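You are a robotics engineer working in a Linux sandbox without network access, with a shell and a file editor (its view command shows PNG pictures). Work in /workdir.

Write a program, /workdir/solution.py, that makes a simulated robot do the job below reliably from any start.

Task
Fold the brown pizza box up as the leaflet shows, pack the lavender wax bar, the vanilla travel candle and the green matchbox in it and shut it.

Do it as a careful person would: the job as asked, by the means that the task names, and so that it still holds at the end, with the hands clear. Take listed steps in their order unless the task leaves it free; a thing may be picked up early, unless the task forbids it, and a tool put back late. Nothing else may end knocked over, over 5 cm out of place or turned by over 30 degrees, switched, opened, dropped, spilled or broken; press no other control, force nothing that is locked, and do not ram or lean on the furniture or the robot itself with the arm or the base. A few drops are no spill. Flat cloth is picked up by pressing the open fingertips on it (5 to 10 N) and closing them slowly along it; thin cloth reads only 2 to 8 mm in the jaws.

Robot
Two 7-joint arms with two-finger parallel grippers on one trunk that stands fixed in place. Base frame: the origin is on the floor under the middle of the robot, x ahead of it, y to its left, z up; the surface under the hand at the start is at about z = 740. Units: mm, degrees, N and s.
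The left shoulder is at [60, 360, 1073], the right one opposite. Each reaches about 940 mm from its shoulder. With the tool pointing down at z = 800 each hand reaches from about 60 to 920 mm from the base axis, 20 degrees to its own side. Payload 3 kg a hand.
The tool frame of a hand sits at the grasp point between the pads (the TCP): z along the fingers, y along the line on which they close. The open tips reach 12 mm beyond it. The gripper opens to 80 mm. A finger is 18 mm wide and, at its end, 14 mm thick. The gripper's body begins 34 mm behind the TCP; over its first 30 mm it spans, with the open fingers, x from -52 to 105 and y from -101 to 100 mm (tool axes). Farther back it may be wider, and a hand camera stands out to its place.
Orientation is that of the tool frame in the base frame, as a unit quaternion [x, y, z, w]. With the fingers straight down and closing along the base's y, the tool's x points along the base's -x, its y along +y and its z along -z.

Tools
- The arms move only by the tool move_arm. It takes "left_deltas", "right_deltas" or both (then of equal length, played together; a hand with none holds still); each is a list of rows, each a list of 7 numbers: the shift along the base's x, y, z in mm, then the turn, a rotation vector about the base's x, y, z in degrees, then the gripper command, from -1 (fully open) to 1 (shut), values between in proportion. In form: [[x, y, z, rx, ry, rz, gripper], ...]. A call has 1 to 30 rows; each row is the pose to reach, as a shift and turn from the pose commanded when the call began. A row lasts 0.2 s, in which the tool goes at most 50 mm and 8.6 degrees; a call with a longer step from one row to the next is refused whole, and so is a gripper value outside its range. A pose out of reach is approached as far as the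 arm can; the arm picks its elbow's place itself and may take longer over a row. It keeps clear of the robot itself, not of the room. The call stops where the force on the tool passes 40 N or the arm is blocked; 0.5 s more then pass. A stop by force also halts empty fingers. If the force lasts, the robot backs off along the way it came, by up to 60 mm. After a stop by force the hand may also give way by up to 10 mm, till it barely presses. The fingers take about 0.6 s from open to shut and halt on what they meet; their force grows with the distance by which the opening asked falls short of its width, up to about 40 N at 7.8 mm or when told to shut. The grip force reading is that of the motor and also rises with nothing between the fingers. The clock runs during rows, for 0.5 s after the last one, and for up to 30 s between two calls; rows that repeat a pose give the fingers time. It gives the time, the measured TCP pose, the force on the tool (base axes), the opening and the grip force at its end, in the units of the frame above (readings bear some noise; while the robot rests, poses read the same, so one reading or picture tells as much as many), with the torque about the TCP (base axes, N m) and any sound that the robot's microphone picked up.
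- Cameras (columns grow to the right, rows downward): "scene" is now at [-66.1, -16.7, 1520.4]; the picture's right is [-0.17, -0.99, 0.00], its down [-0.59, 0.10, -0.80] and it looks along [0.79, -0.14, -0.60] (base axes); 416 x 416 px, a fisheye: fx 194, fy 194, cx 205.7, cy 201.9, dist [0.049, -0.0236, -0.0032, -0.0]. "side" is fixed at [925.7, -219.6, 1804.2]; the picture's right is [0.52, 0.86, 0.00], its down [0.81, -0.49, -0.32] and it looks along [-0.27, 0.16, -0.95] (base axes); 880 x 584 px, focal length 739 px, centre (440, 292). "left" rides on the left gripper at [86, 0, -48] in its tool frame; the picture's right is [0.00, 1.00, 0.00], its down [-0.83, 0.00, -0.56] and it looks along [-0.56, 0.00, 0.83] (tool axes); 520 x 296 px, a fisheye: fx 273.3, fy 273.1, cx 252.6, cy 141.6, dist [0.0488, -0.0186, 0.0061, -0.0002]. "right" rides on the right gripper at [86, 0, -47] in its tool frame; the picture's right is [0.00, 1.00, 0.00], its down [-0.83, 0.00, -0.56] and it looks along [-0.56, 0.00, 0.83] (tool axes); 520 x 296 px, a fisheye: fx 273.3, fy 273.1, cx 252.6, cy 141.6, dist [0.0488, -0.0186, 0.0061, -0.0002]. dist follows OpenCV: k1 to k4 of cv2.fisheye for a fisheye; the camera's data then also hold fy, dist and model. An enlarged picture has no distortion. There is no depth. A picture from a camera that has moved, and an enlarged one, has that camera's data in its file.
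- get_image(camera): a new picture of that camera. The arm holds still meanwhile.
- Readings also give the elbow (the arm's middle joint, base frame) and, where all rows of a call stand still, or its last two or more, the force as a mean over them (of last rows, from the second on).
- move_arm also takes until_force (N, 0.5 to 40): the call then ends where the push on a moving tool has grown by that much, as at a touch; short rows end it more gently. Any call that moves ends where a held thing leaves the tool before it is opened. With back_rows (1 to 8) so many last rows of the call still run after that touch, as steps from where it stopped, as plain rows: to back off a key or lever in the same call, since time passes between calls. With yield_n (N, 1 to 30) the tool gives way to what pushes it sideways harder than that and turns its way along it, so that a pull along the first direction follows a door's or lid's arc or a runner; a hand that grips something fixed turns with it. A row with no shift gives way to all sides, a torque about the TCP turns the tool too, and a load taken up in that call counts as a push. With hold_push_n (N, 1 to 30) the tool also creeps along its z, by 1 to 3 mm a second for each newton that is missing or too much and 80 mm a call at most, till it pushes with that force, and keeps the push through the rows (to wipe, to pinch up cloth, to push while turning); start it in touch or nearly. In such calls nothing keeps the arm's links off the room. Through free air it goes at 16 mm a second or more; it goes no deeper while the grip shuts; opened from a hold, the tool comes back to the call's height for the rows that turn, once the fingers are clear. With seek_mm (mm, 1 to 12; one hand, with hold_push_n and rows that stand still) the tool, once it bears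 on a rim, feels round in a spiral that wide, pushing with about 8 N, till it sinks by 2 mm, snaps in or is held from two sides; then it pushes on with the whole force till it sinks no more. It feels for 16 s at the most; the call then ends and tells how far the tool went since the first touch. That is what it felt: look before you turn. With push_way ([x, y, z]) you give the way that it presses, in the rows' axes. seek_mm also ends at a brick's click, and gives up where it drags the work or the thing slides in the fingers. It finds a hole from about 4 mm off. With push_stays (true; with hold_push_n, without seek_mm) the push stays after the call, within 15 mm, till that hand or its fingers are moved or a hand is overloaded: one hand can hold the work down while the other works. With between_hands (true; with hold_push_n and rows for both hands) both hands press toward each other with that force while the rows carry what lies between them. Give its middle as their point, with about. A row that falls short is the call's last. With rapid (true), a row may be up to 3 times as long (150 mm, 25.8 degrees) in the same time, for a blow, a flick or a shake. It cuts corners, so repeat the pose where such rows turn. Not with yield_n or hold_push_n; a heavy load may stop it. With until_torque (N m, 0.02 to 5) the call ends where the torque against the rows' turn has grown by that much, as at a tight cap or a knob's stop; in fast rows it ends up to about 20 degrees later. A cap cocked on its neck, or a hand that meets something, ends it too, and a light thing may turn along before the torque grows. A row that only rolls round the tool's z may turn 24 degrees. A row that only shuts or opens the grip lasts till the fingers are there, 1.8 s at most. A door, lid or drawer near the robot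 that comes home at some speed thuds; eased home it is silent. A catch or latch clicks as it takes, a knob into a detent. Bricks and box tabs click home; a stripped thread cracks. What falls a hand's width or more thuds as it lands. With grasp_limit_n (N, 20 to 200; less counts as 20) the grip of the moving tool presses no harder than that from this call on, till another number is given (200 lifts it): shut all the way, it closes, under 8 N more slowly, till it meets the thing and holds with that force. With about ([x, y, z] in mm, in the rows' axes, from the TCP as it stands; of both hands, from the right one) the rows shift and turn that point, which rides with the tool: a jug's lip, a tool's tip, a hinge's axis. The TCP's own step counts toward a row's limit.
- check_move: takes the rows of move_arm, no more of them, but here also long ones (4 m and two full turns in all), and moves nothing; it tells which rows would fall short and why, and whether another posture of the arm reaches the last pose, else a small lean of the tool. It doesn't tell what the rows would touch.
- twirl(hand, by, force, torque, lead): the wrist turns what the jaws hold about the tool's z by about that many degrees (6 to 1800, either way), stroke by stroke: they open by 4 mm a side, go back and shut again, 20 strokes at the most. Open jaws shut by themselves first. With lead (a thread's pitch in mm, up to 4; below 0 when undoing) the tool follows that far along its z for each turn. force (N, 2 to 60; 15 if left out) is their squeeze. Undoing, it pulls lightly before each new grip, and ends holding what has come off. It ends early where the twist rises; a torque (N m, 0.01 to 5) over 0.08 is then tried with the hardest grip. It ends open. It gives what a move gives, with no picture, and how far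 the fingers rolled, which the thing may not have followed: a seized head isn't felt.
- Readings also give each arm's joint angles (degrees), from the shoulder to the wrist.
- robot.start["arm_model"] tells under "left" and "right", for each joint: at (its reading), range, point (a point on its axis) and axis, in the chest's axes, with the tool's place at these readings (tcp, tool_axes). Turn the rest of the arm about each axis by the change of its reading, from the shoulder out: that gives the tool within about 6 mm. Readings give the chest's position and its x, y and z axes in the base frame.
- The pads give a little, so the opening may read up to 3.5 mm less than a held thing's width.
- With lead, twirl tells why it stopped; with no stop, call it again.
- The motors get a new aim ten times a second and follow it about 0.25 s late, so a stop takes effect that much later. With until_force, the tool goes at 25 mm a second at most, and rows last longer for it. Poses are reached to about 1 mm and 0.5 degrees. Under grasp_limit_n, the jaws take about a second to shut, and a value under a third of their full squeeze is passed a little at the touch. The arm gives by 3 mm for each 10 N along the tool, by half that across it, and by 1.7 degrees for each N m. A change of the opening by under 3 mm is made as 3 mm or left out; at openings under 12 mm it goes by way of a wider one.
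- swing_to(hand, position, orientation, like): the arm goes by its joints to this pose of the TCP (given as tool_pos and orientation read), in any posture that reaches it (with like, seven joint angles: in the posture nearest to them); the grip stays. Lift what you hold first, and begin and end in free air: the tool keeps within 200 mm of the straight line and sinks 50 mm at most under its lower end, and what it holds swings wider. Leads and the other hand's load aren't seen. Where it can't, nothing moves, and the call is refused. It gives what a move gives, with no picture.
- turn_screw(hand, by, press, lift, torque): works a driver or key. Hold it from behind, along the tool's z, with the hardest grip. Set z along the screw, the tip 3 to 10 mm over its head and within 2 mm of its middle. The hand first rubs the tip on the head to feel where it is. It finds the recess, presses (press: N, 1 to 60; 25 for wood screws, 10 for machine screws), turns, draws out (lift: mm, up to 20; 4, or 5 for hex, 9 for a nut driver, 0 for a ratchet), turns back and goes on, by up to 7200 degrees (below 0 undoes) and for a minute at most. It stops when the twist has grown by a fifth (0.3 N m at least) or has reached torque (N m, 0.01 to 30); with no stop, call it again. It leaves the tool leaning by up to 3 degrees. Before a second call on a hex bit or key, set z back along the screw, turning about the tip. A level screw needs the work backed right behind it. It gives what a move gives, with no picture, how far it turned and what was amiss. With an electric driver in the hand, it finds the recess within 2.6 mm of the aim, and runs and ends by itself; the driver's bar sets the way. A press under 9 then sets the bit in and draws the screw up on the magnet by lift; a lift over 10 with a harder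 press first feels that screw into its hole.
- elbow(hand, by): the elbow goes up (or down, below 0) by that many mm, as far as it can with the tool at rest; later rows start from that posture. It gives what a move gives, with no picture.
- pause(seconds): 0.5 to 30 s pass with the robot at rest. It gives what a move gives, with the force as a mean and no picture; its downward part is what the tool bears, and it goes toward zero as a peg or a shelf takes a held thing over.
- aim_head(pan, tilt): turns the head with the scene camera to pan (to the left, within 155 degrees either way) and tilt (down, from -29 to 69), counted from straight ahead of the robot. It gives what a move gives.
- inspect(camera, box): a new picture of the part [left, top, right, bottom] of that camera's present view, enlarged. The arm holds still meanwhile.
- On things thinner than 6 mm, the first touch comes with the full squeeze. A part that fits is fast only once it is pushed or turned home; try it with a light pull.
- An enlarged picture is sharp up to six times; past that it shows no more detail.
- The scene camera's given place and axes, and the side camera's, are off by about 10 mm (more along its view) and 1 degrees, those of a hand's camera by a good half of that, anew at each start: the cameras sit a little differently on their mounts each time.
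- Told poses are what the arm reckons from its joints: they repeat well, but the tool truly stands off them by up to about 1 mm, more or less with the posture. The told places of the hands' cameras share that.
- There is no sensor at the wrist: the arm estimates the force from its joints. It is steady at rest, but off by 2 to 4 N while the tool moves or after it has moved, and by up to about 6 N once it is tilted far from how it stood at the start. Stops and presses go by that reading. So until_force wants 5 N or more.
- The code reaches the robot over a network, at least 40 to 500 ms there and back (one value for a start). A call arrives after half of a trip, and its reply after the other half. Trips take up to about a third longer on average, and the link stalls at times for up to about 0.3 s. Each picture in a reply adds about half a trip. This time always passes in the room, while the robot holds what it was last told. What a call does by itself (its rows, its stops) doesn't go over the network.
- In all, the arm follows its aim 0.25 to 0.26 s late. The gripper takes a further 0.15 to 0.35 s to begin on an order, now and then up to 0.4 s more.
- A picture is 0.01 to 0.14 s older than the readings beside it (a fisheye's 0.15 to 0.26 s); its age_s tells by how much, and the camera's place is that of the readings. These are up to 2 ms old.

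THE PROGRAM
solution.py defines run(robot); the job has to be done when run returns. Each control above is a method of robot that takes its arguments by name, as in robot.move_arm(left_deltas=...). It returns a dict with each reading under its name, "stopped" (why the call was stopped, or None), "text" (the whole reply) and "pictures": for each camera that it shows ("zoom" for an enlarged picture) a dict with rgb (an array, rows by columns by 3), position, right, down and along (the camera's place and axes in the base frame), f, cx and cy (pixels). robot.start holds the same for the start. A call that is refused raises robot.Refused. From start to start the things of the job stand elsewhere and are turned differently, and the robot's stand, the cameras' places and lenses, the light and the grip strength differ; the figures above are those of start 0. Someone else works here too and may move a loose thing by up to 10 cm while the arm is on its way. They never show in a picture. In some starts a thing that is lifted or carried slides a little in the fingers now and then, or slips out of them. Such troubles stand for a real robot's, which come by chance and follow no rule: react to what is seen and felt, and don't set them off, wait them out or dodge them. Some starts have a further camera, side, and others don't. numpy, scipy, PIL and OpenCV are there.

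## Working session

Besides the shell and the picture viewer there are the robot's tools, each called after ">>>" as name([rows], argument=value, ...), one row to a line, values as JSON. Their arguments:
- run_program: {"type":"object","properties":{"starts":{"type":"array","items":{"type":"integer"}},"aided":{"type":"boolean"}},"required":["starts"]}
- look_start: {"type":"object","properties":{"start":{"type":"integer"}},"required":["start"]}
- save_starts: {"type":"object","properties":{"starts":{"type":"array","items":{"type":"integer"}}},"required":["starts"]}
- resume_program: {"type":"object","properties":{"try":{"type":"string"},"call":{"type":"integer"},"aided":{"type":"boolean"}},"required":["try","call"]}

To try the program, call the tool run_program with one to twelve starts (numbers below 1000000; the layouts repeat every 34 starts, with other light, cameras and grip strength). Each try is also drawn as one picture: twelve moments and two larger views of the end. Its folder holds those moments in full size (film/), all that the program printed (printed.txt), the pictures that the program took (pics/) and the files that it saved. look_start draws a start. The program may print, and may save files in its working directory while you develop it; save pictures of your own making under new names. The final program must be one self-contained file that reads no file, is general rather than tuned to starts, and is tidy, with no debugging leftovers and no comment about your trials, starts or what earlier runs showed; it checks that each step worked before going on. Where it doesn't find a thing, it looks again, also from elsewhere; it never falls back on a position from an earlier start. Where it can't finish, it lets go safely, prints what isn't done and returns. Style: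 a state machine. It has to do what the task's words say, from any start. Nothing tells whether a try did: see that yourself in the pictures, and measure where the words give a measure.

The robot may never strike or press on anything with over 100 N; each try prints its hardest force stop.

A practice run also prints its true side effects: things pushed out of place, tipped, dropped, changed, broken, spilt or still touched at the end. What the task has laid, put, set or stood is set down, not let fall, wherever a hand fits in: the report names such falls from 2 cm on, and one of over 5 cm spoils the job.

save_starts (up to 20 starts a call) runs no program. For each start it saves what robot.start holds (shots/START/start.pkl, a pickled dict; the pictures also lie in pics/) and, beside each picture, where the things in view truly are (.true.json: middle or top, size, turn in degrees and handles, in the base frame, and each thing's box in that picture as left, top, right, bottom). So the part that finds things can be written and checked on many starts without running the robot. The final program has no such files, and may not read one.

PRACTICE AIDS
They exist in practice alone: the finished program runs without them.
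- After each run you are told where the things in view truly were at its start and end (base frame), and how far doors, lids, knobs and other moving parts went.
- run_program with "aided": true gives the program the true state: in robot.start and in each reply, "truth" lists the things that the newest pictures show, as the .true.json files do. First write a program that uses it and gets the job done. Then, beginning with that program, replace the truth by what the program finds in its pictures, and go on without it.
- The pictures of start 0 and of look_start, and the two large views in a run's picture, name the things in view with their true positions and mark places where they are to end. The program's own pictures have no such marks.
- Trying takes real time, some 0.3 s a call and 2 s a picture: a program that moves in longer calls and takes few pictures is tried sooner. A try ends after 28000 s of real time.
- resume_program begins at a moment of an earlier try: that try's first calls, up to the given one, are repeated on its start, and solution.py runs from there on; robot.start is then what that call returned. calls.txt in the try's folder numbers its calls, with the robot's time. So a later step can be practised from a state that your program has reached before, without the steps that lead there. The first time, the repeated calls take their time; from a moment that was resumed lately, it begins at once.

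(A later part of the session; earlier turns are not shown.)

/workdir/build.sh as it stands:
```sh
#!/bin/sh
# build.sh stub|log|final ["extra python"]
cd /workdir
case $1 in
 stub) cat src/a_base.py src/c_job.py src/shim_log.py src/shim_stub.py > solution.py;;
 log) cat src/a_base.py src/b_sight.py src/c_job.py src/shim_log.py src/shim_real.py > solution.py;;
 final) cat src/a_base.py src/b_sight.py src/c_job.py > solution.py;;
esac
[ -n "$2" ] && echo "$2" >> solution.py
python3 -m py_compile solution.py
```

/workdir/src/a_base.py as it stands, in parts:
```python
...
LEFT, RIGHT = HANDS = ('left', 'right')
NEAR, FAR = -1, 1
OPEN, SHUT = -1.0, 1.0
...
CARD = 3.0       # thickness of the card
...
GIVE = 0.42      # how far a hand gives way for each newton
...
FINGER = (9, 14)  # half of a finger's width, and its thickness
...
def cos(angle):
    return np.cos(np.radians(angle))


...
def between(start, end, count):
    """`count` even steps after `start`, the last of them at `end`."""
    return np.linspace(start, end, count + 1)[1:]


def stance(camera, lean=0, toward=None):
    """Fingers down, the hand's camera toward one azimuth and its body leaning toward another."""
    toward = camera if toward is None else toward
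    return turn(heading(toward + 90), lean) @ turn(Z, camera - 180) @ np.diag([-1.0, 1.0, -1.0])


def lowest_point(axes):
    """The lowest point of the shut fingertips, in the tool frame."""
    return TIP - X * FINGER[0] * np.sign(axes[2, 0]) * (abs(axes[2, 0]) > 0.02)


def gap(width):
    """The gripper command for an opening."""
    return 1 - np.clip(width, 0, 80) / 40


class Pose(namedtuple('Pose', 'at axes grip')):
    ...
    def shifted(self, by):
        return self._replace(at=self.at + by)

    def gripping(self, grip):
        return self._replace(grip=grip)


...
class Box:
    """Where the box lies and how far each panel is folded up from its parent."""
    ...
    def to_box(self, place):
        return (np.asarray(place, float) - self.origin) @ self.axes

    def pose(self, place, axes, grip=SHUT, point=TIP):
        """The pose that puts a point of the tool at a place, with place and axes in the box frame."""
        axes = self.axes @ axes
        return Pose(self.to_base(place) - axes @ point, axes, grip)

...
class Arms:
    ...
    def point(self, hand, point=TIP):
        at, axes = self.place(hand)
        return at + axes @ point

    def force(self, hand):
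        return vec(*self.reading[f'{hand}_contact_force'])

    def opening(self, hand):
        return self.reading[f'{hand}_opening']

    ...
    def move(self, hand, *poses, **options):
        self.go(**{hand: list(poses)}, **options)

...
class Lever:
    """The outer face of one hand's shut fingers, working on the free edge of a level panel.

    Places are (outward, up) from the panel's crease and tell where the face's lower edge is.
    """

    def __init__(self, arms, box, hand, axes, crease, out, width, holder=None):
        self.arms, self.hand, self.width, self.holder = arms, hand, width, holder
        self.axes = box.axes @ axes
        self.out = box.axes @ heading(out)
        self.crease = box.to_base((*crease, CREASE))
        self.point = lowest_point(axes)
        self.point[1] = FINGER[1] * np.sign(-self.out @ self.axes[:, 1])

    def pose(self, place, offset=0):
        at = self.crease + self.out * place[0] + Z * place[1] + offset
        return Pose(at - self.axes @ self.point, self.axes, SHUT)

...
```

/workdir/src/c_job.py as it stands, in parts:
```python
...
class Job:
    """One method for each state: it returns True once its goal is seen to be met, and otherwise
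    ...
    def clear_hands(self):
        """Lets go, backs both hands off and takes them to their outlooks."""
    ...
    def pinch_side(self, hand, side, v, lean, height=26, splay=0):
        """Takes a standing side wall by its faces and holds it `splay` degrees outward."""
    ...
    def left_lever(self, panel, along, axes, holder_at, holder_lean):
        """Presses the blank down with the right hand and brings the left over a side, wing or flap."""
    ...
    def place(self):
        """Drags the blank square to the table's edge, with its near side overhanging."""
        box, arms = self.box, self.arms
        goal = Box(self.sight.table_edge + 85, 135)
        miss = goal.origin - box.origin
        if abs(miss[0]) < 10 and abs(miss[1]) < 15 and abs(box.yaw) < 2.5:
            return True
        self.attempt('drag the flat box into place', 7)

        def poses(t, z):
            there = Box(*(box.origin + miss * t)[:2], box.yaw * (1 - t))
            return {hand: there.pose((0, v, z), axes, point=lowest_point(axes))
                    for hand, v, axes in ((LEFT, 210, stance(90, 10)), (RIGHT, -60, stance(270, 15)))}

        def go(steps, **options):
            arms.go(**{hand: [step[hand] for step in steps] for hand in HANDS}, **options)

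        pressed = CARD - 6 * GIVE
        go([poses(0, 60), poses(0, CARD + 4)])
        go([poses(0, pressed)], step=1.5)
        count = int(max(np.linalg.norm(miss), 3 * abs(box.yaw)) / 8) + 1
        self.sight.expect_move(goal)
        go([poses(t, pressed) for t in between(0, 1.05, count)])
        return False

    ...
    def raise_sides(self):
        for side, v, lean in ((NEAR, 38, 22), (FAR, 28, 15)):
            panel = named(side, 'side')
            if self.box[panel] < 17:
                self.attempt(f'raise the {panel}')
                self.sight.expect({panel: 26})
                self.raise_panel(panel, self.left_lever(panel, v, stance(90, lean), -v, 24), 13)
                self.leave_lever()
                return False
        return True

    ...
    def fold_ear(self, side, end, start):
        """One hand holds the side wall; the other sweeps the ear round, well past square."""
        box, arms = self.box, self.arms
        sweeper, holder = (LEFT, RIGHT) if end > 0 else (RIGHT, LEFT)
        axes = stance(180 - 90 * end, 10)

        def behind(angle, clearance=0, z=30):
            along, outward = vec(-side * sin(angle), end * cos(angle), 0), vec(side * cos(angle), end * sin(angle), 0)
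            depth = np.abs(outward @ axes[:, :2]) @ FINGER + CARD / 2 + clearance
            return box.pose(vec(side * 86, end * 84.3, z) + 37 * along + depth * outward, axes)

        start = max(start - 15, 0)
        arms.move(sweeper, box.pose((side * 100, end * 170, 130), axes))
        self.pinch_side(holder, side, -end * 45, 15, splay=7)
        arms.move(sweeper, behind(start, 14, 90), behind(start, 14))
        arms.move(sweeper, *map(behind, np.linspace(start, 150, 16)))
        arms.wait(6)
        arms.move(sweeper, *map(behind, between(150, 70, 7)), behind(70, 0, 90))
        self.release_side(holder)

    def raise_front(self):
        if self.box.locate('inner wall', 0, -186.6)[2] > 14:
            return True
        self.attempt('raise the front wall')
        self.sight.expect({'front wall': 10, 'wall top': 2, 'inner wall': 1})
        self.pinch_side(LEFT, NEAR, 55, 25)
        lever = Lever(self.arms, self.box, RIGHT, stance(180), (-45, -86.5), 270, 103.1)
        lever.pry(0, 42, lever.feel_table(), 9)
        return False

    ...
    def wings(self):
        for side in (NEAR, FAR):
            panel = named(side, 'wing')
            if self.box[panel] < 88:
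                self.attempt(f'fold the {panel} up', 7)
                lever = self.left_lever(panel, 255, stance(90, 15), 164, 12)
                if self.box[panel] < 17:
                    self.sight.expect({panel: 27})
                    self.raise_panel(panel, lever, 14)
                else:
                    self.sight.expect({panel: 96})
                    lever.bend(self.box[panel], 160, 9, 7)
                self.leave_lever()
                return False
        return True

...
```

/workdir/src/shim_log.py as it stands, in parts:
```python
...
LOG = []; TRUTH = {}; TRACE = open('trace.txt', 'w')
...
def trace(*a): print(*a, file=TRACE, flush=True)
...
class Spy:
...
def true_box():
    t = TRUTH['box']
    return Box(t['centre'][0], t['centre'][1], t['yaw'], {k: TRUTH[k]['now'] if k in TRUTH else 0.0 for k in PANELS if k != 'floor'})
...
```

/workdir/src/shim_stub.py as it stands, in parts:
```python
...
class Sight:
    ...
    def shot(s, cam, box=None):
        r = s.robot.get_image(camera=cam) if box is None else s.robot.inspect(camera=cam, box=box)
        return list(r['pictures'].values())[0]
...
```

```bash
cd /workdir
python3 - <<'E'
s=open('src/a_base.py').read()
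s=s.replace("""        self.point[1] = FINGER[1] * np.sign(-self.out @ self.axes[:, 1])
""","""        inward = -self.out @ self.axes[:, :2]
        face = np.argmax(np.abs(inward))
        self.point[face] = FINGER[face] * np.sign(inward[face])
""")
s=s.replace("The outer face of one hand's shut fingers","An outer face of one hand's shut fingers")
open('src/a_base.py','w').write(s)
s=open('src/c_job.py').read()
s=s.replace("((NEAR, 38, 22), (FAR, 28, 15))","((NEAR, 44, 18), (FAR, 28, 15))")
s=s.replace("self.left_lever(panel, 255, stance(90, 15), 164, 12)","self.left_lever(panel, 266 if side == NEAR else 255, stance(90, 15), 164, 12)")
s=s.replace("-end * 45, 15, splay=7","-end * 50, 15, splay=7").replace("self.pinch_side(LEFT, NEAR, 55, 25)","self.pinch_side(LEFT, NEAR, 62, 25)")
open('src/c_job.py','w').write(s)
E
cat > /tmp/x.py <<'E'
def run(robot):
    job = Job(Spy(robot)); arms = job.arms; job.clear_hands(); job.sight.shot('left')
    cfgs = [('base', 15, 6, SHUT, 8, -60), ('upright', 0, 6, SHUT, 8, -60), ('3N', 15, 2.5, SHUT, 8, -60), ('gap', 15, 6, gap(14), 8, -60), ('fast', 15, 6, SHUT, 20, -60), ('wall', 15, 6, SHUT, 8, -112), ('lean30', 28, 6, SHUT, 8, -20)]
    x0 = TRUTH['box']['centre'][0]
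    for name, lean, f, g, st, vr in cfgs:
        out = []
        for k in range(6):
            box = true_box(); goal = Box(x0, 130 if box.y < 60 else -10); miss = goal.origin - box.origin
            def poses(t, z):
                there = Box(*(box.origin + miss * t)[:2], box.yaw * (1 - t))
                return {hand: there.pose((0, v, z), axes, g, point=lowest_point(axes)) for hand, v, axes in ((LEFT, 210, stance(90, 10)), (RIGHT, vr, stance(270, lean)))}
            def go(steps, **o): arms.go(**{h: [s[h] for s in steps] for h in HANDS}, **o)
            try:
                go([poses(0, 20), poses(0, 7), poses(0, 5), poses(0, 3.5), poses(0, 2), poses(0, CARD - f * GIVE)]); f0 = arms.force(RIGHT)[2]
                go([poses(t, CARD - f * GIVE) for t in between(0, 1, int(np.linalg.norm(miss) / st) + 1)])
                out.append(f'{"+" if miss[1] > 0 else "-"}ok({f0:.0f}N,{true_box().y - goal.y:.0f})')
            except Snag as e: out.append(f'{"+" if miss[1] > 0 else "-"}STOP{str(e)[15:26]}')
            arms.go(**{h: arms.aims[h].shifted(15 * Z) for h in HANDS}, step=5)
        trace(name, *out)
    pickle.dump(LOG, open('log.pkl', 'wb'))
E
./build.sh stub "$(cat /tmp/x.py)"
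```

```text
(no output)
```

>>> run_program(starts=[4,28], aided=true)

```text
start 4: the program ran to its end; ended at 227 s after 128 calls; force stops 28, the hardest at 40 N; side effects: none; picture: runs/062_start4/film.png
truly, at the start (base frame, mm): brown pizza box middle [552.0, -36.0, 741.0], turned 0.0 degrees; lavender wax bar middle [632.0, -413.0, 749.0], turned 177.0 degrees; brown pizza box inside top [552.0, -34.0, 743.0], turned 0.0 degrees; vanilla travel candle middle [610.0, -325.0, 751.0], turned 37.0 degrees; green matchbox middle [513.0, -314.0, 748.0], turned -32.0 degrees; brown pizza box left back ear middle [448.0, 75.0, 741.0], turned to 0.0 degrees (shut 90.0, open 0.0); brown pizza box back wall middle [553.0, 75.0, 741.0], turned to -0.0 degrees (shut 90.0, open 0.0); brown pizza box left side middle [447.0, -35.0, 741.0], turned to -0.0 degrees (shut 90.0, open 0.0); brown pizza box left lid wing middle [458.0, 184.0, 741.0], turned to 0.0 degrees (shut 90.0, open 0.0); brown pizza box lid middle [553.0, 181.0, 741.0], turned to 0.0 degrees (shut 90.0, open 0.0); brown pizza box right back ear middle [658.0, 74.0, 741.0], turned to 0.0 degrees (shut 90.0, open 0.0); brown pizza box right side middle [658.0, -36.0, 741.0], turned to 0.0 degrees (shut 90.0, open 0.0); brown pizza box inner wall middle [552.0, -201.0, 741.0], turned to 0.0 degrees (shut 90.0, open 0.0); brown pizza box left front ear middle [446.0, -148.0, 741.0], turned to -0.0 degrees (shut 90.0, open 0.0); brown pizza box right lid wing middle [649.0, 183.0, 741.0], turned to 0.0 degrees (shut 90.0, open 0.0); brown pizza box front wall middle [552.0, -146.0, 741.0], turned to -0.0 degrees (shut 90.0, open 0.0)
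truly, at the end (base frame, mm): brown pizza box middle [556.0, 0.0, 741.0], turned 0.0 degrees; lavender wax bar middle [632.0, -413.0, 749.0], turned 177.0 degrees; brown pizza box inside top [556.0, 2.0, 743.0], turned 0.0 degrees; vanilla travel candle middle [610.0, -325.0, 751.0], turned 37.0 degrees; green matchbox middle [513.0, -314.0, 748.0], turned -32.0 degrees; brown pizza box lid middle [556.0, 216.0, 741.0], turned to -0.0 degrees (shut 90.0, open 0.0); brown pizza box back wall middle [556.0, 111.0, 741.0], turned to -0.0 degrees (shut 90.0, open 0.0); brown pizza box front wall middle [556.0, -111.0, 742.0], turned to 0.0 degrees (shut 90.0, open 0.0); brown pizza box left lid wing middle [461.0, 220.0, 742.0], turned to 0.4 degrees (shut 90.0, open 0.0); brown pizza box right lid wing middle [652.0, 219.0, 742.0], turned to 0.5 degrees (shut 90.0, open 0.0); brown pizza box left side middle [450.0, 0.0, 742.0], turned to 0.4 degrees (shut 90.0, open 0.0); brown pizza box wall top middle [556.0, -138.0, 742.0], turned to 0.4 degrees (shut 90.0, open 0.0); brown pizza box right side middle [662.0, 0.0, 742.0], turned to 0.4 degrees (shut 90.0, open 0.0); brown pizza box lid flap middle [556.0, 317.0, 742.0], turned to 0.5 degrees (shut 90.0, open 0.0); brown pizza box left back ear middle [451.0, 110.0, 742.0], turned to 0.4 degrees (shut 90.0, open 0.0); brown pizza box left front ear middle [450.0, -112.0, 742.0], turned to 0.1 degrees (shut 90.0, open 0.0)
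truly, parts that move: brown pizza box left back ear turns from 90 (shut) to 0 (open) degrees: 0 at the start, 0 to 0.5 on the way, 0.4 at the end; brown pizza box back wall turns from 90 (shut) to 0 (open) degrees: -0 at the start, -0.2 to -0 on the way, -0 at the end; brown pizza box left side turns from 90 (shut) to 0 (open) degrees: -0 at the start, -0 to 0.4 on the way, 0.4 at the end; brown pizza box left lid wing turns from 90 (shut) to 0 (open) degrees: 0 at the start, 0 to 0.4 on the way, 0.4 at the end; brown pizza box lid turns from 90 (shut) to 0 (open) degrees: 0 at the start, -0.1 to 0.2 on the way, -0 at the end; brown pizza box right back ear turns from 90 (shut) to 0 (open) degrees: 0 at the start, 0 to 0.5 on the way, 0.4 at the end; brown pizza box right side turns from 90 (shut) to 0 (open) degrees: 0 at the start, 0 to 0.4 on the way, 0.4 at the end; brown pizza box inner wall turns from 90 (shut) to 0 (open) degrees: 0 at the start, 0 to 0 on the way, 0 at the end

start 28: the program ran to its end; ended at 250 s after 128 calls; force stops 14, the hardest at 40 N; side effects: none; picture: runs/062_start28/film.png
truly, at the start (base frame, mm): brown pizza box middle [598.0, 5.0, 741.0], turned 0.0 degrees; lavender wax bar middle [671.0, -320.0, 749.0], turned -143.0 degrees; brown pizza box inside top [598.0, 7.0, 743.0], turned 0.0 degrees; vanilla travel candle middle [507.0, -354.0, 751.0], turned -128.0 degrees; green matchbox middle [715.0, -224.0, 748.0], turned -108.0 degrees; brown pizza box left side middle [493.0, 4.0, 741.0], turned to 0.0 degrees (shut 90.0, open 0.0); brown pizza box left back ear middle [492.0, 114.0, 741.0], turned to 0.0 degrees (shut 90.0, open 0.0); brown pizza box back wall middle [598.0, 116.0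, 741.0], turned to -0.0 degrees (shut 90.0, open 0.0); brown pizza box left front ear middle [493.0, -108.0, 741.0], turned to -0.0 degrees (shut 90.0, open 0.0); brown pizza box left lid wing middle [501.0, 224.0, 741.0], turned to 0.0 degrees (shut 90.0, open 0.0); brown pizza box front wall middle [599.0, -106.0, 741.0], turned to -0.0 degrees (shut 90.0, open 0.0); brown pizza box lid middle [597.0, 221.0, 741.0], turned to 0.0 degrees (shut 90.0, open 0.0); brown pizza box wall top middle [599.0, -133.0, 741.0], turned to -0.0 degrees (shut 90.0, open 0.0); brown pizza box right side middle [704.0, 6.0, 741.0], turned to 0.0 degrees (shut 90.0, open 0.0); brown pizza box right back ear middle [703.0, 116.0, 741.0], turned to 0.0 degrees (shut 90.0, open 0.0); brown pizza box inner wall middle [599.0, -160.0, 741.0], turned to 0.0 degrees (shut 90.0, open 0.0)
truly, at the end (base frame, mm): brown pizza box middle [603.0, 5.0, 742.0], turned 0.0 degrees; lavender wax bar middle [671.0, -320.0, 749.0], turned -143.0 degrees; brown pizza box inside top [603.0, 7.0, 743.0], turned 0.0 degrees; vanilla travel candle middle [507.0, -354.0, 751.0], turned -128.0 degrees; green matchbox middle [715.0, -224.0, 748.0], turned -108.0 degrees; brown pizza box lid middle [604.0, 221.0, 741.0], turned to 0.0 degrees (shut 90.0, open 0.0); brown pizza box back wall middle [603.0, 116.0, 742.0], turned to -0.0 degrees (shut 90.0, open 0.0); brown pizza box front wall middle [603.0, -106.0, 742.0], turned to 0.0 degrees (shut 90.0, open 0.0); brown pizza box left lid wing middle [508.0, 225.0, 742.0], turned to 1.1 degrees (shut 90.0, open 0.0); brown pizza box wall top middle [603.0, -133.0, 742.0], turned to 0.7 degrees (shut 90.0, open 0.0); brown pizza box right lid wing middle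 [699.0, 224.0, 742.0], turned to 0.8 degrees (shut 90.0, open 0.0); brown pizza box left side middle [497.0, 5.0, 742.0], turned to 0.3 degrees (shut 90.0, open 0.0); brown pizza box right side middle [709.0, 5.0, 742.0], turned to 0.6 degrees (shut 90.0, open 0.0); brown pizza box left back ear middle [498.0, 116.0, 742.0], turned to 0.4 degrees (shut 90.0, open 0.0); brown pizza box left front ear middle [497.0, -107.0, 742.0], turned to 0.1 degrees (shut 90.0, open 0.0); brown pizza box lid flap middle [604.0, 322.0, 742.0], turned to 0.7 degrees (shut 90.0, open 0.0)
truly, parts that move: brown pizza box left side turns from 90 (shut) to 0 (open) degrees: 0 at the start, 0 to 0.3 on the way, 0.3 at the end; brown pizza box left back ear turns from 90 (shut) to 0 (open) degrees: 0 at the start, 0 to 0.4 on the way, 0.4 at the end; brown pizza box back wall turns from 90 (shut) to 0 (open) degrees: -0 at the start, -0.3 to 0.1 on the way, -0 at the end; brown pizza box left front ear turns from 90 (shut) to 0 (open) degrees: -0 at the start, -0 to 0.2 on the way, 0.1 at the end; brown pizza box left lid wing turns from 90 (shut) to 0 (open) degrees: 0 at the start, 0 to 1.2 on the way, 1.1 at the end; brown pizza box front wall turns from 90 (shut) to 0 (open) degrees: -0 at the start, -0 to 0.1 on the way, 0 at the end; brown pizza box lid turns from 90 (shut) to 0 (open) degrees: 0 at the start, -0.1 to 0.2 on the way, 0 at the end; brown pizza box wall top turns from 90 (shut) to 0 (open) degrees: -0 at the start, -0 to 0.7 on the way, 0.7 at the end
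```

```bash
cd /workdir; grep -hv "^  STOP" runs/062_start4/trace.txt runs/062_start28/trace.txt
```

```text
base +STOP6 (right ha +STOP5 (right ha +STOP3 (right ha +STOP8 (right ha -ok(7N,12) +STOP5 (right ha
upright +STOP3 (right ha +STOP5 (right ha +STOP3 (right ha +STOP6 (right ha -ok(8N,13) +STOP10 (right h
3N +STOP8 (right ha -ok(2N,23) +STOP4 (right ha +STOP7 (left han +STOP10 (right h -ok(5N,27)
gap +STOP15 (right h -STOP7 (left han -ok(7N,18) +STOP10 (right h -ok(8N,13) +STOP7 (right ha
fast +STOP2 (right ha +STOP4 (right ha -ok(6N,15) +STOP2 (right ha +STOP2 (right ha +STOP2 (right ha
wall +ok(8N,-8) -ok(8N,14) +ok(8N,-11) -ok(7N,12) +STOP12 (right h -ok(7N,10)
lean30 +STOP17 (right h -ok(9N,18) +STOP13 (right h -STOP7 (left han +STOP5 (right ha -ok(4N,11)
base +ok(5N,-20) -ok(4N,28) +ok(4N,-19) -STOP11 (left ha +ok(6N,-11) -ok(6N,26)
upright +STOP7 (left han +STOP3 (right ha +ok(6N,-16) -ok(7N,25) +STOP3 (right ha +STOP6 (right ha
3N +ok(2N,-25) -ok(3N,33) +ok(2N,-27) -ok(2N,32) +ok(3N,-25) -ok(3N,32)
gap +ok(6N,-17) -ok(6N,24) +STOP11 (right h -ok(6N,16) +STOP9 (right ha +ok(6N,-12)
fast -STOP4 (left han -STOP2 (left han -ok(6N,22) +STOP2 (right ha +STOP4 (right ha +STOP3 (right ha
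wall -STOP9 (left han +ok(6N,-10) -ok(6N,17) +ok(8N,-12) -ok(7N,14) +ok(7N,-13)
lean30 -ok(6N,18) +STOP7 (right ha +ok(6N,-7) -ok(7N,19) +ok(6N,-11) -ok(5N,15)
```

```bash
cd /workdir && python3 - <<'E'
s=open('/tmp/x.py').read()
import re
s=re.sub(r"cfgs = .*\n","cfgs = [('wall 4', 15, 5, SHUT, 4, -112), ('wall 2.5', 15, 5, SHUT, 2.5, -112), ('floor 2.5', 15, 5, SHUT, 2.5, -50), ('wall 4 3N', 15, 2.5, SHUT, 4, -112), ('inner 4', 15, 5, SHUT, 4, -162)]\n",s)
open('/tmp/x.py','w').write(s)
E
./build.sh stub "$(cat /tmp/x.py)"
```

```text
(no output)
```

>>> run_program(starts=[4], aided=true)

```text
start 4: the program ran to its end; ended at 364 s after 121 calls; force stops 1, the hardest at 40 N; side effects: none; picture: runs/063_start4/film.png
truly, at the start (base frame, mm): brown pizza box middle [552.0, -36.0, 741.0], turned 0.0 degrees; lavender wax bar middle [632.0, -413.0, 749.0], turned 177.0 degrees; brown pizza box inside top [552.0, -34.0, 743.0], turned 0.0 degrees; vanilla travel candle middle [610.0, -325.0, 751.0], turned 37.0 degrees; green matchbox middle [513.0, -314.0, 748.0], turned -32.0 degrees; brown pizza box left back ear middle [448.0, 75.0, 741.0], turned to 0.0 degrees (shut 90.0, open 0.0); brown pizza box back wall middle [553.0, 75.0, 741.0], turned to -0.0 degrees (shut 90.0, open 0.0); brown pizza box left side middle [447.0, -35.0, 741.0], turned to -0.0 degrees (shut 90.0, open 0.0); brown pizza box left lid wing middle [458.0, 184.0, 741.0], turned to 0.0 degrees (shut 90.0, open 0.0); brown pizza box lid middle [553.0, 181.0, 741.0], turned to 0.0 degrees (shut 90.0, open 0.0); brown pizza box right back ear middle [658.0, 74.0, 741.0], turned to 0.0 degrees (shut 90.0, open 0.0); brown pizza box right side middle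 [658.0, -36.0, 741.0], turned to 0.0 degrees (shut 90.0, open 0.0); brown pizza box inner wall middle [552.0, -201.0, 741.0], turned to 0.0 degrees (shut 90.0, open 0.0); brown pizza box left front ear middle [446.0, -148.0, 741.0], turned to -0.0 degrees (shut 90.0, open 0.0); brown pizza box right lid wing middle [649.0, 183.0, 741.0], turned to 0.0 degrees (shut 90.0, open 0.0); brown pizza box front wall middle [552.0, -146.0, 741.0], turned to -0.0 degrees (shut 90.0, open 0.0)
truly, at the end (base frame, mm): brown pizza box middle [557.0, 121.0, 742.0], turned -1.0 degrees; lavender wax bar middle [632.0, -413.0, 749.0], turned 177.0 degrees; brown pizza box inside top [557.0, 123.0, 743.0], turned -1.0 degrees; vanilla travel candle middle [610.0, -325.0, 751.0], turned 37.0 degrees; green matchbox middle [513.0, -314.0, 748.0], turned -32.0 degrees; brown pizza box lid middle [560.0, 338.0, 741.0], turned to 0.0 degrees (shut 90.0, open 0.0); brown pizza box wall top middle [555.0, -17.0, 742.0], turned to -0.1 degrees (shut 90.0, open 0.0); brown pizza box inner wall middle [555.0, -44.0, 742.0], turned to 0.1 degrees (shut 90.0, open 0.0); brown pizza box front wall middle [555.0, 11.0, 742.0], turned to -0.0 degrees (shut 90.0, open 0.0); brown pizza box left lid wing middle [465.0, 342.0, 742.0], turned to 0.2 degrees (shut 90.0, open 0.0); brown pizza box back wall middle [559.0, 232.0, 742.0], turned to -0.0 degrees (shut 90.0, open 0.0); brown pizza box right lid wing middle [656.0, 339.0, 742.0], turned to 0.2 degrees (shut 90.0, open 0.0); brown pizza box lid flap middle [562.0, 438.0, 742.0], turned to 0.1 degrees (shut 90.0, open 0.0); brown pizza box left front ear middle [450.0, 10.0, 742.0], turned to 0.0 degrees (shut 90.0, open 0.0); brown pizza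 box right front ear middle [661.0, 7.0, 742.0], turned to 0.0 degrees (shut 90.0, open 0.0); brown pizza box left back ear middle [453.0, 233.0, 742.0], turned to 0.0 degrees (shut 90.0, open 0.0)
truly, parts that move: brown pizza box left back ear turns from 90 (shut) to 0 (open) degrees: 0 at the start, 0 to 0 on the way, 0 at the end; brown pizza box back wall turns from 90 (shut) to 0 (open) degrees: -0 at the start, -0.1 to -0 on the way, -0 at the end; brown pizza box left side turns from 90 (shut) to 0 (open) degrees: -0 at the start, -0 to 0.1 on the way, 0.1 at the end; brown pizza box left lid wing turns from 90 (shut) to 0 (open) degrees: 0 at the start, 0 to 0.3 on the way, 0.2 at the end; brown pizza box lid turns from 90 (shut) to 0 (open) degrees: 0 at the start, 0 to 0.1 on the way, 0 at the end; brown pizza box right back ear turns from 90 (shut) to 0 (open) degrees: 0 at the start, 0 to 0 on the way, 0 at the end; brown pizza box right side turns from 90 (shut) to 0 (open) degrees: 0 at the start, 0 to 0.1 on the way, 0.1 at the end; brown pizza box inner wall turns from 90 (shut) to 0 (open) degrees: 0 at the start, 0 to 0.2 on the way, 0.1 at the end
```

```bash
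cd /workdir; grep -hv "^  STOP" runs/063_start4/trace.txt
```

```text
wall 4 +ok(9N,-14) -ok(9N,12) +ok(9N,-9) -ok(7N,14) +ok(7N,-9) -ok(8N,13)
wall 2.5 +ok(8N,-8) -ok(8N,11) +ok(8N,-9) -ok(8N,11) +ok(7N,-9) -ok(8N,11)
floor 2.5 +ok(6N,-13) -ok(8N,21) +STOP20 (right h +ok(7N,-7) -ok(7N,19) +ok(7N,-11)
wall 4 3N -ok(5N,14) +ok(4N,-13) -ok(6N,13) +ok(4N,-12) -ok(4N,11) +ok(6N,-12)
inner 4 -ok(9N,17) +ok(8N,-10) -ok(7N,17) +ok(8N,-10) -ok(7N,19) +ok(10N,-9)
```

```bash
cd /workdir && python3 - <<'E'
s=open('src/c_job.py').read()
s=s.replace("(RIGHT, -60, stance(270, 15))","(RIGHT, -112, stance(270, 15))").replace("pressed = CARD - 6 * GIVE","pressed = CARD - 4 * GIVE")
s=s.replace("count = int(max(np.linalg.norm(miss), 3 * abs(box.yaw)) / 8) + 1","count = int((np.linalg.norm(miss) + 2 * abs(box.yaw)) / 4) + 1").replace("between(0, 1.05, count)","between(0, 1.08, count)")
open('src/c_job.py','w').write(s)
E
cat > /tmp/x.py <<'E'
def run(robot):
    job = Job(Spy(robot)); arms = job.arms; box = Box(634.3, 135.5, -2); arms.aims[LEFT] = arms.aims[LEFT].gripping(SHUT)
    def jaws(middle, z, width): return box.pose((0, middle, z), stance(180), gap(width))
    def insist(*poses, **options):
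        for _ in range(3):
            try: return arms.move(RIGHT, *poses, **options)
            except Slipped: poses = poses[-1:]
    def height(): return box.to_box(arms.point(RIGHT))[2]
    try:
        for i in range(7):
            w = arms.opening(RIGHT); z = height(); middle = -88 + max(w - 6, 10) / 2
            insist(*[jaws(middle, z + dz, 0) for dz in np.linspace(0, 4, 8)])
            if arms.opening(RIGHT) < 11.5: break
            w = arms.opening(RIGHT) + 5
            insist(jaws(-88.5 + w / 2, height(), w))
            insist(jaws(-88.5 + w / 2, max(height() - 6, 11), w), step=2)
        insist(jaws(-82.8, height(), 18)); insist(jaws(-82.8, 11, 18), step=3)
        insist(jaws(-82.8, 11, 0), grasp_limit_n=20)
        for z in (5, 0, -4, -7):
            insist(jaws(-82.8, z, 0), step=1)
            if arms.clicks > 1 or arms.force(RIGHT)[2] > 30: break
    finally: pickle.dump(LOG, open('log.pkl', 'wb'))
E
./build.sh stub "$(cat /tmp/x.py)"
```

```text
(no output)
```

>>> resume_program(try="061_start1", call=256, aided=true)

```text
start 1: the program ran to its end; ended at 415 s after 9 calls; force stops 0; side effects: order box front is still touched; order box inner is still touched; order box left side is still touched; picture: runs/064_start1/film.png
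truly, at the start (base frame, mm): brown pizza box middle [711.0, -51.0, 741.0], turned -14.0 degrees; lavender wax bar middle [745.0, -297.0, 749.0], turned -176.0 degrees; brown pizza box inside top [712.0, -49.0, 743.0], turned -14.0 degrees; vanilla travel candle middle [749.0, -413.0, 751.0], turned -53.0 degrees; green matchbox middle [620.0, -385.0, 748.0], turned -12.0 degrees; brown pizza box left back ear middle [636.0, 82.0, 741.0], turned to 0.0 degrees (shut 90.0, open 0.0); brown pizza box left side middle [609.0, -25.0, 741.0], turned to 0.0 degrees (shut 90.0, open 0.0); brown pizza box left lid wing middle [672.0, 185.0, 741.0], turned to 0.0 degrees (shut 90.0, open 0.0); brown pizza box back wall middle [738.0, 56.0, 741.0], turned to -0.0 degrees (shut 90.0, open 0.0); brown pizza box lid middle [764.0, 159.0, 741.0], turned to 0.0 degrees (shut 90.0, open 0.0); brown pizza box left front ear middle [581.0, -134.0, 741.0], turned to -0.0 degrees (shut 90.0, open 0.0); brown pizza box inner wall middle [671.0, -211.0, 741.0], turned to 0.0 degrees (shut 90.0, open 0.0); brown pizza box wall top middle [677.0, -185.0, 741.0], turned to -0.0 degrees (shut 90.0, open 0.0); brown pizza box lid flap middle [789.0, 257.0, 741.0], turned to 0.0 degrees (shut 90.0, open 0.0); brown pizza box front wall middle [684.0, -158.0, 741.0], turned to -0.0 degrees (shut 90.0, open 0.0); brown pizza box right back ear middle [840.0, 30.0, 741.0], turned to 0.0 degrees (shut 90.0, open 0.0)
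truly, at the end (base frame, mm): brown pizza box middle [634.0, 136.0, 742.0], turned -2.0 degrees; lavender wax bar middle [745.0, -297.0, 749.0], turned -176.0 degrees; brown pizza box inside top [634.0, 137.0, 743.0], turned -2.0 degrees; vanilla travel candle middle [749.0, -413.0, 751.0], turned -53.0 degrees; green matchbox middle [620.0, -385.0, 748.0], turned -12.0 degrees; brown pizza box front wall middle [632.0, 49.0, 766.0], turned to 90.0 degrees (shut 90.0, open 0.0); brown pizza box inner wall middle [632.0, 56.0, 767.0], turned to 100.3 degrees (shut 90.0, open 0.0); brown pizza box wall top middle [632.0, 53.0, 790.0], turned to 80.2 degrees (shut 90.0, open 0.0); brown pizza box left back ear middle [582.0, 222.0, 766.0], turned to 86.6 degrees (shut 90.0, open 0.0); brown pizza box left front ear middle [579.0, 54.0, 766.0], turned to 89.6 degrees (shut 90.0, open 0.0); brown pizza box right front ear middle [684.0, 51.0, 766.0], turned to 89.7 degrees (shut 90.0, open 0.0); brown pizza box left side middle [553.0, 138.0, 766.0], turned to 89.7 degrees (shut 90.0, open 0.0); brown pizza box back wall middle [637.0, 246.0, 742.0], turned to -0.1 degrees (shut 90.0, open 0.0); brown pizza box right side middle [716.0, 133.0, 766.0], turned to 88.8 degrees (shut 90.0, open 0.0); brown pizza box right back ear middle [692.0, 218.0, 766.0], turned to 87.6 degrees (shut 90.0, open 0.0); brown pizza box left lid wing middle [545.0, 358.0, 742.0], turned to 0.4 degrees (shut 90.0, open 0.0)
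truly, parts that move: brown pizza box left back ear turns from 90 (shut) to 0 (open) degrees: 0 at the start, 0 to 149.1 on the way, 86.6 at the end; brown pizza box left side turns from 90 (shut) to 0 (open) degrees: 0 at the start, -0.2 to 128.4 on the way, 89.7 at the end; brown pizza box left lid wing turns from 90 (shut) to 0 (open) degrees: 0 at the start, 0 to 0.6 on the way, 0.4 at the end; brown pizza box back wall turns from 90 (shut) to 0 (open) degrees: -0 at the start, -0.1 to 0.5 on the way, -0.1 at the end; brown pizza box lid turns from 90 (shut) to 0 (open) degrees: 0 at the start, 0 to 0 on the way, -0 at the end; brown pizza box left front ear turns from 90 (shut) to 0 (open) degrees: -0 at the start, -0 to 150.1 on the way, 89.6 at the end; brown pizza box inner wall turns from 90 (shut) to 0 (open) degrees: 0 at the start, 0 to 107.5 on the way, 100.3 at the end; brown pizza box wall top turns from 90 (shut) to 0 (open) degrees: -0 at the start, -0.2 to 97.6 on the way, 80.2 at the end
```

```bash
cd /workdir; python3 tools_log.py 64 0 99 'right,box,front wall,wall top,inner wall'
```

```text
1 insist:1018 r 0.5,-78.8,23.8 F 1,-0,-4 w19 |0,0,2 y-2 t1 |90 |91 |69  
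2 insist:1018 r -0.0,-77.8,22.8 F -0,1,-1 w25 |0,-1,1 y-2 t0 |89 |90 |62  
3 insist:1018 r 0.3,-77.9,16.5 F -1,1,1 w25 |0,-1,1 y-2 t0 |89 |96 |61  
4 insist:1018 r 0.5,-82.5,17.1 F 1,-2,-3 w9 |-0,1,2 y-2 t0 |90 |73 |108  
5 insist:1018 r -0.1,-85.1,15.3 F -1,1,-3 w18 |0,-1,2 y-2 t0 |90 |76 |103  
6 insist:1018 r 0.1,-85.1,9.3 F -1,1,-2 w18 |0,-1,2 y-2 t0 |90 |77 |102  
7 insist:1018 r -0.0,-84.9,9.3 F -1,0,-3 w9 |0,-1,2 y-2 t0 |90 |79 |102  
8 insist:1018 r 0.4,-84.4,9.3 F -5,-3,9 w9 |0,0,1 y-2 t0 |90 |79 |102  
9 insist:1018 r 0.6,-84.1,8.8 F -7,-6,17 w9 |0,0,2 y-2 t0 |90 |80 |100  click, click
```

```bash
cd /workdir; ls; wc -l src/*; cat build.sh
```

```text
__pycache__
build.sh
dev
mk.sh
pics
runs
shots
solution.py
src
start0
tools_cam.py
tools_geo.py
tools_kin.py
tools_lay.py
tools_log.py
tools_mont.py
tools_sum.py
v
  415 src/a_base.py
  487 src/c_job.py
   57 src/shim_log.py
   53 src/shim_stub.py
 1012 total
#!/bin/sh
# build.sh stub|log|final ["extra python"]
cd /workdir
case $1 in
 stub) cat src/a_base.py src/c_job.py src/shim_log.py src/shim_stub.py > solution.py;;
 log) cat src/a_base.py src/b_sight.py src/c_job.py src/shim_log.py src/shim_real.py > solution.py;;
 final) cat src/a_base.py src/b_sight.py src/c_job.py > solution.py;;
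esac
[ -n "$2" ] && echo "$2" >> solution.py
python3 -m py_compile solution.py
```

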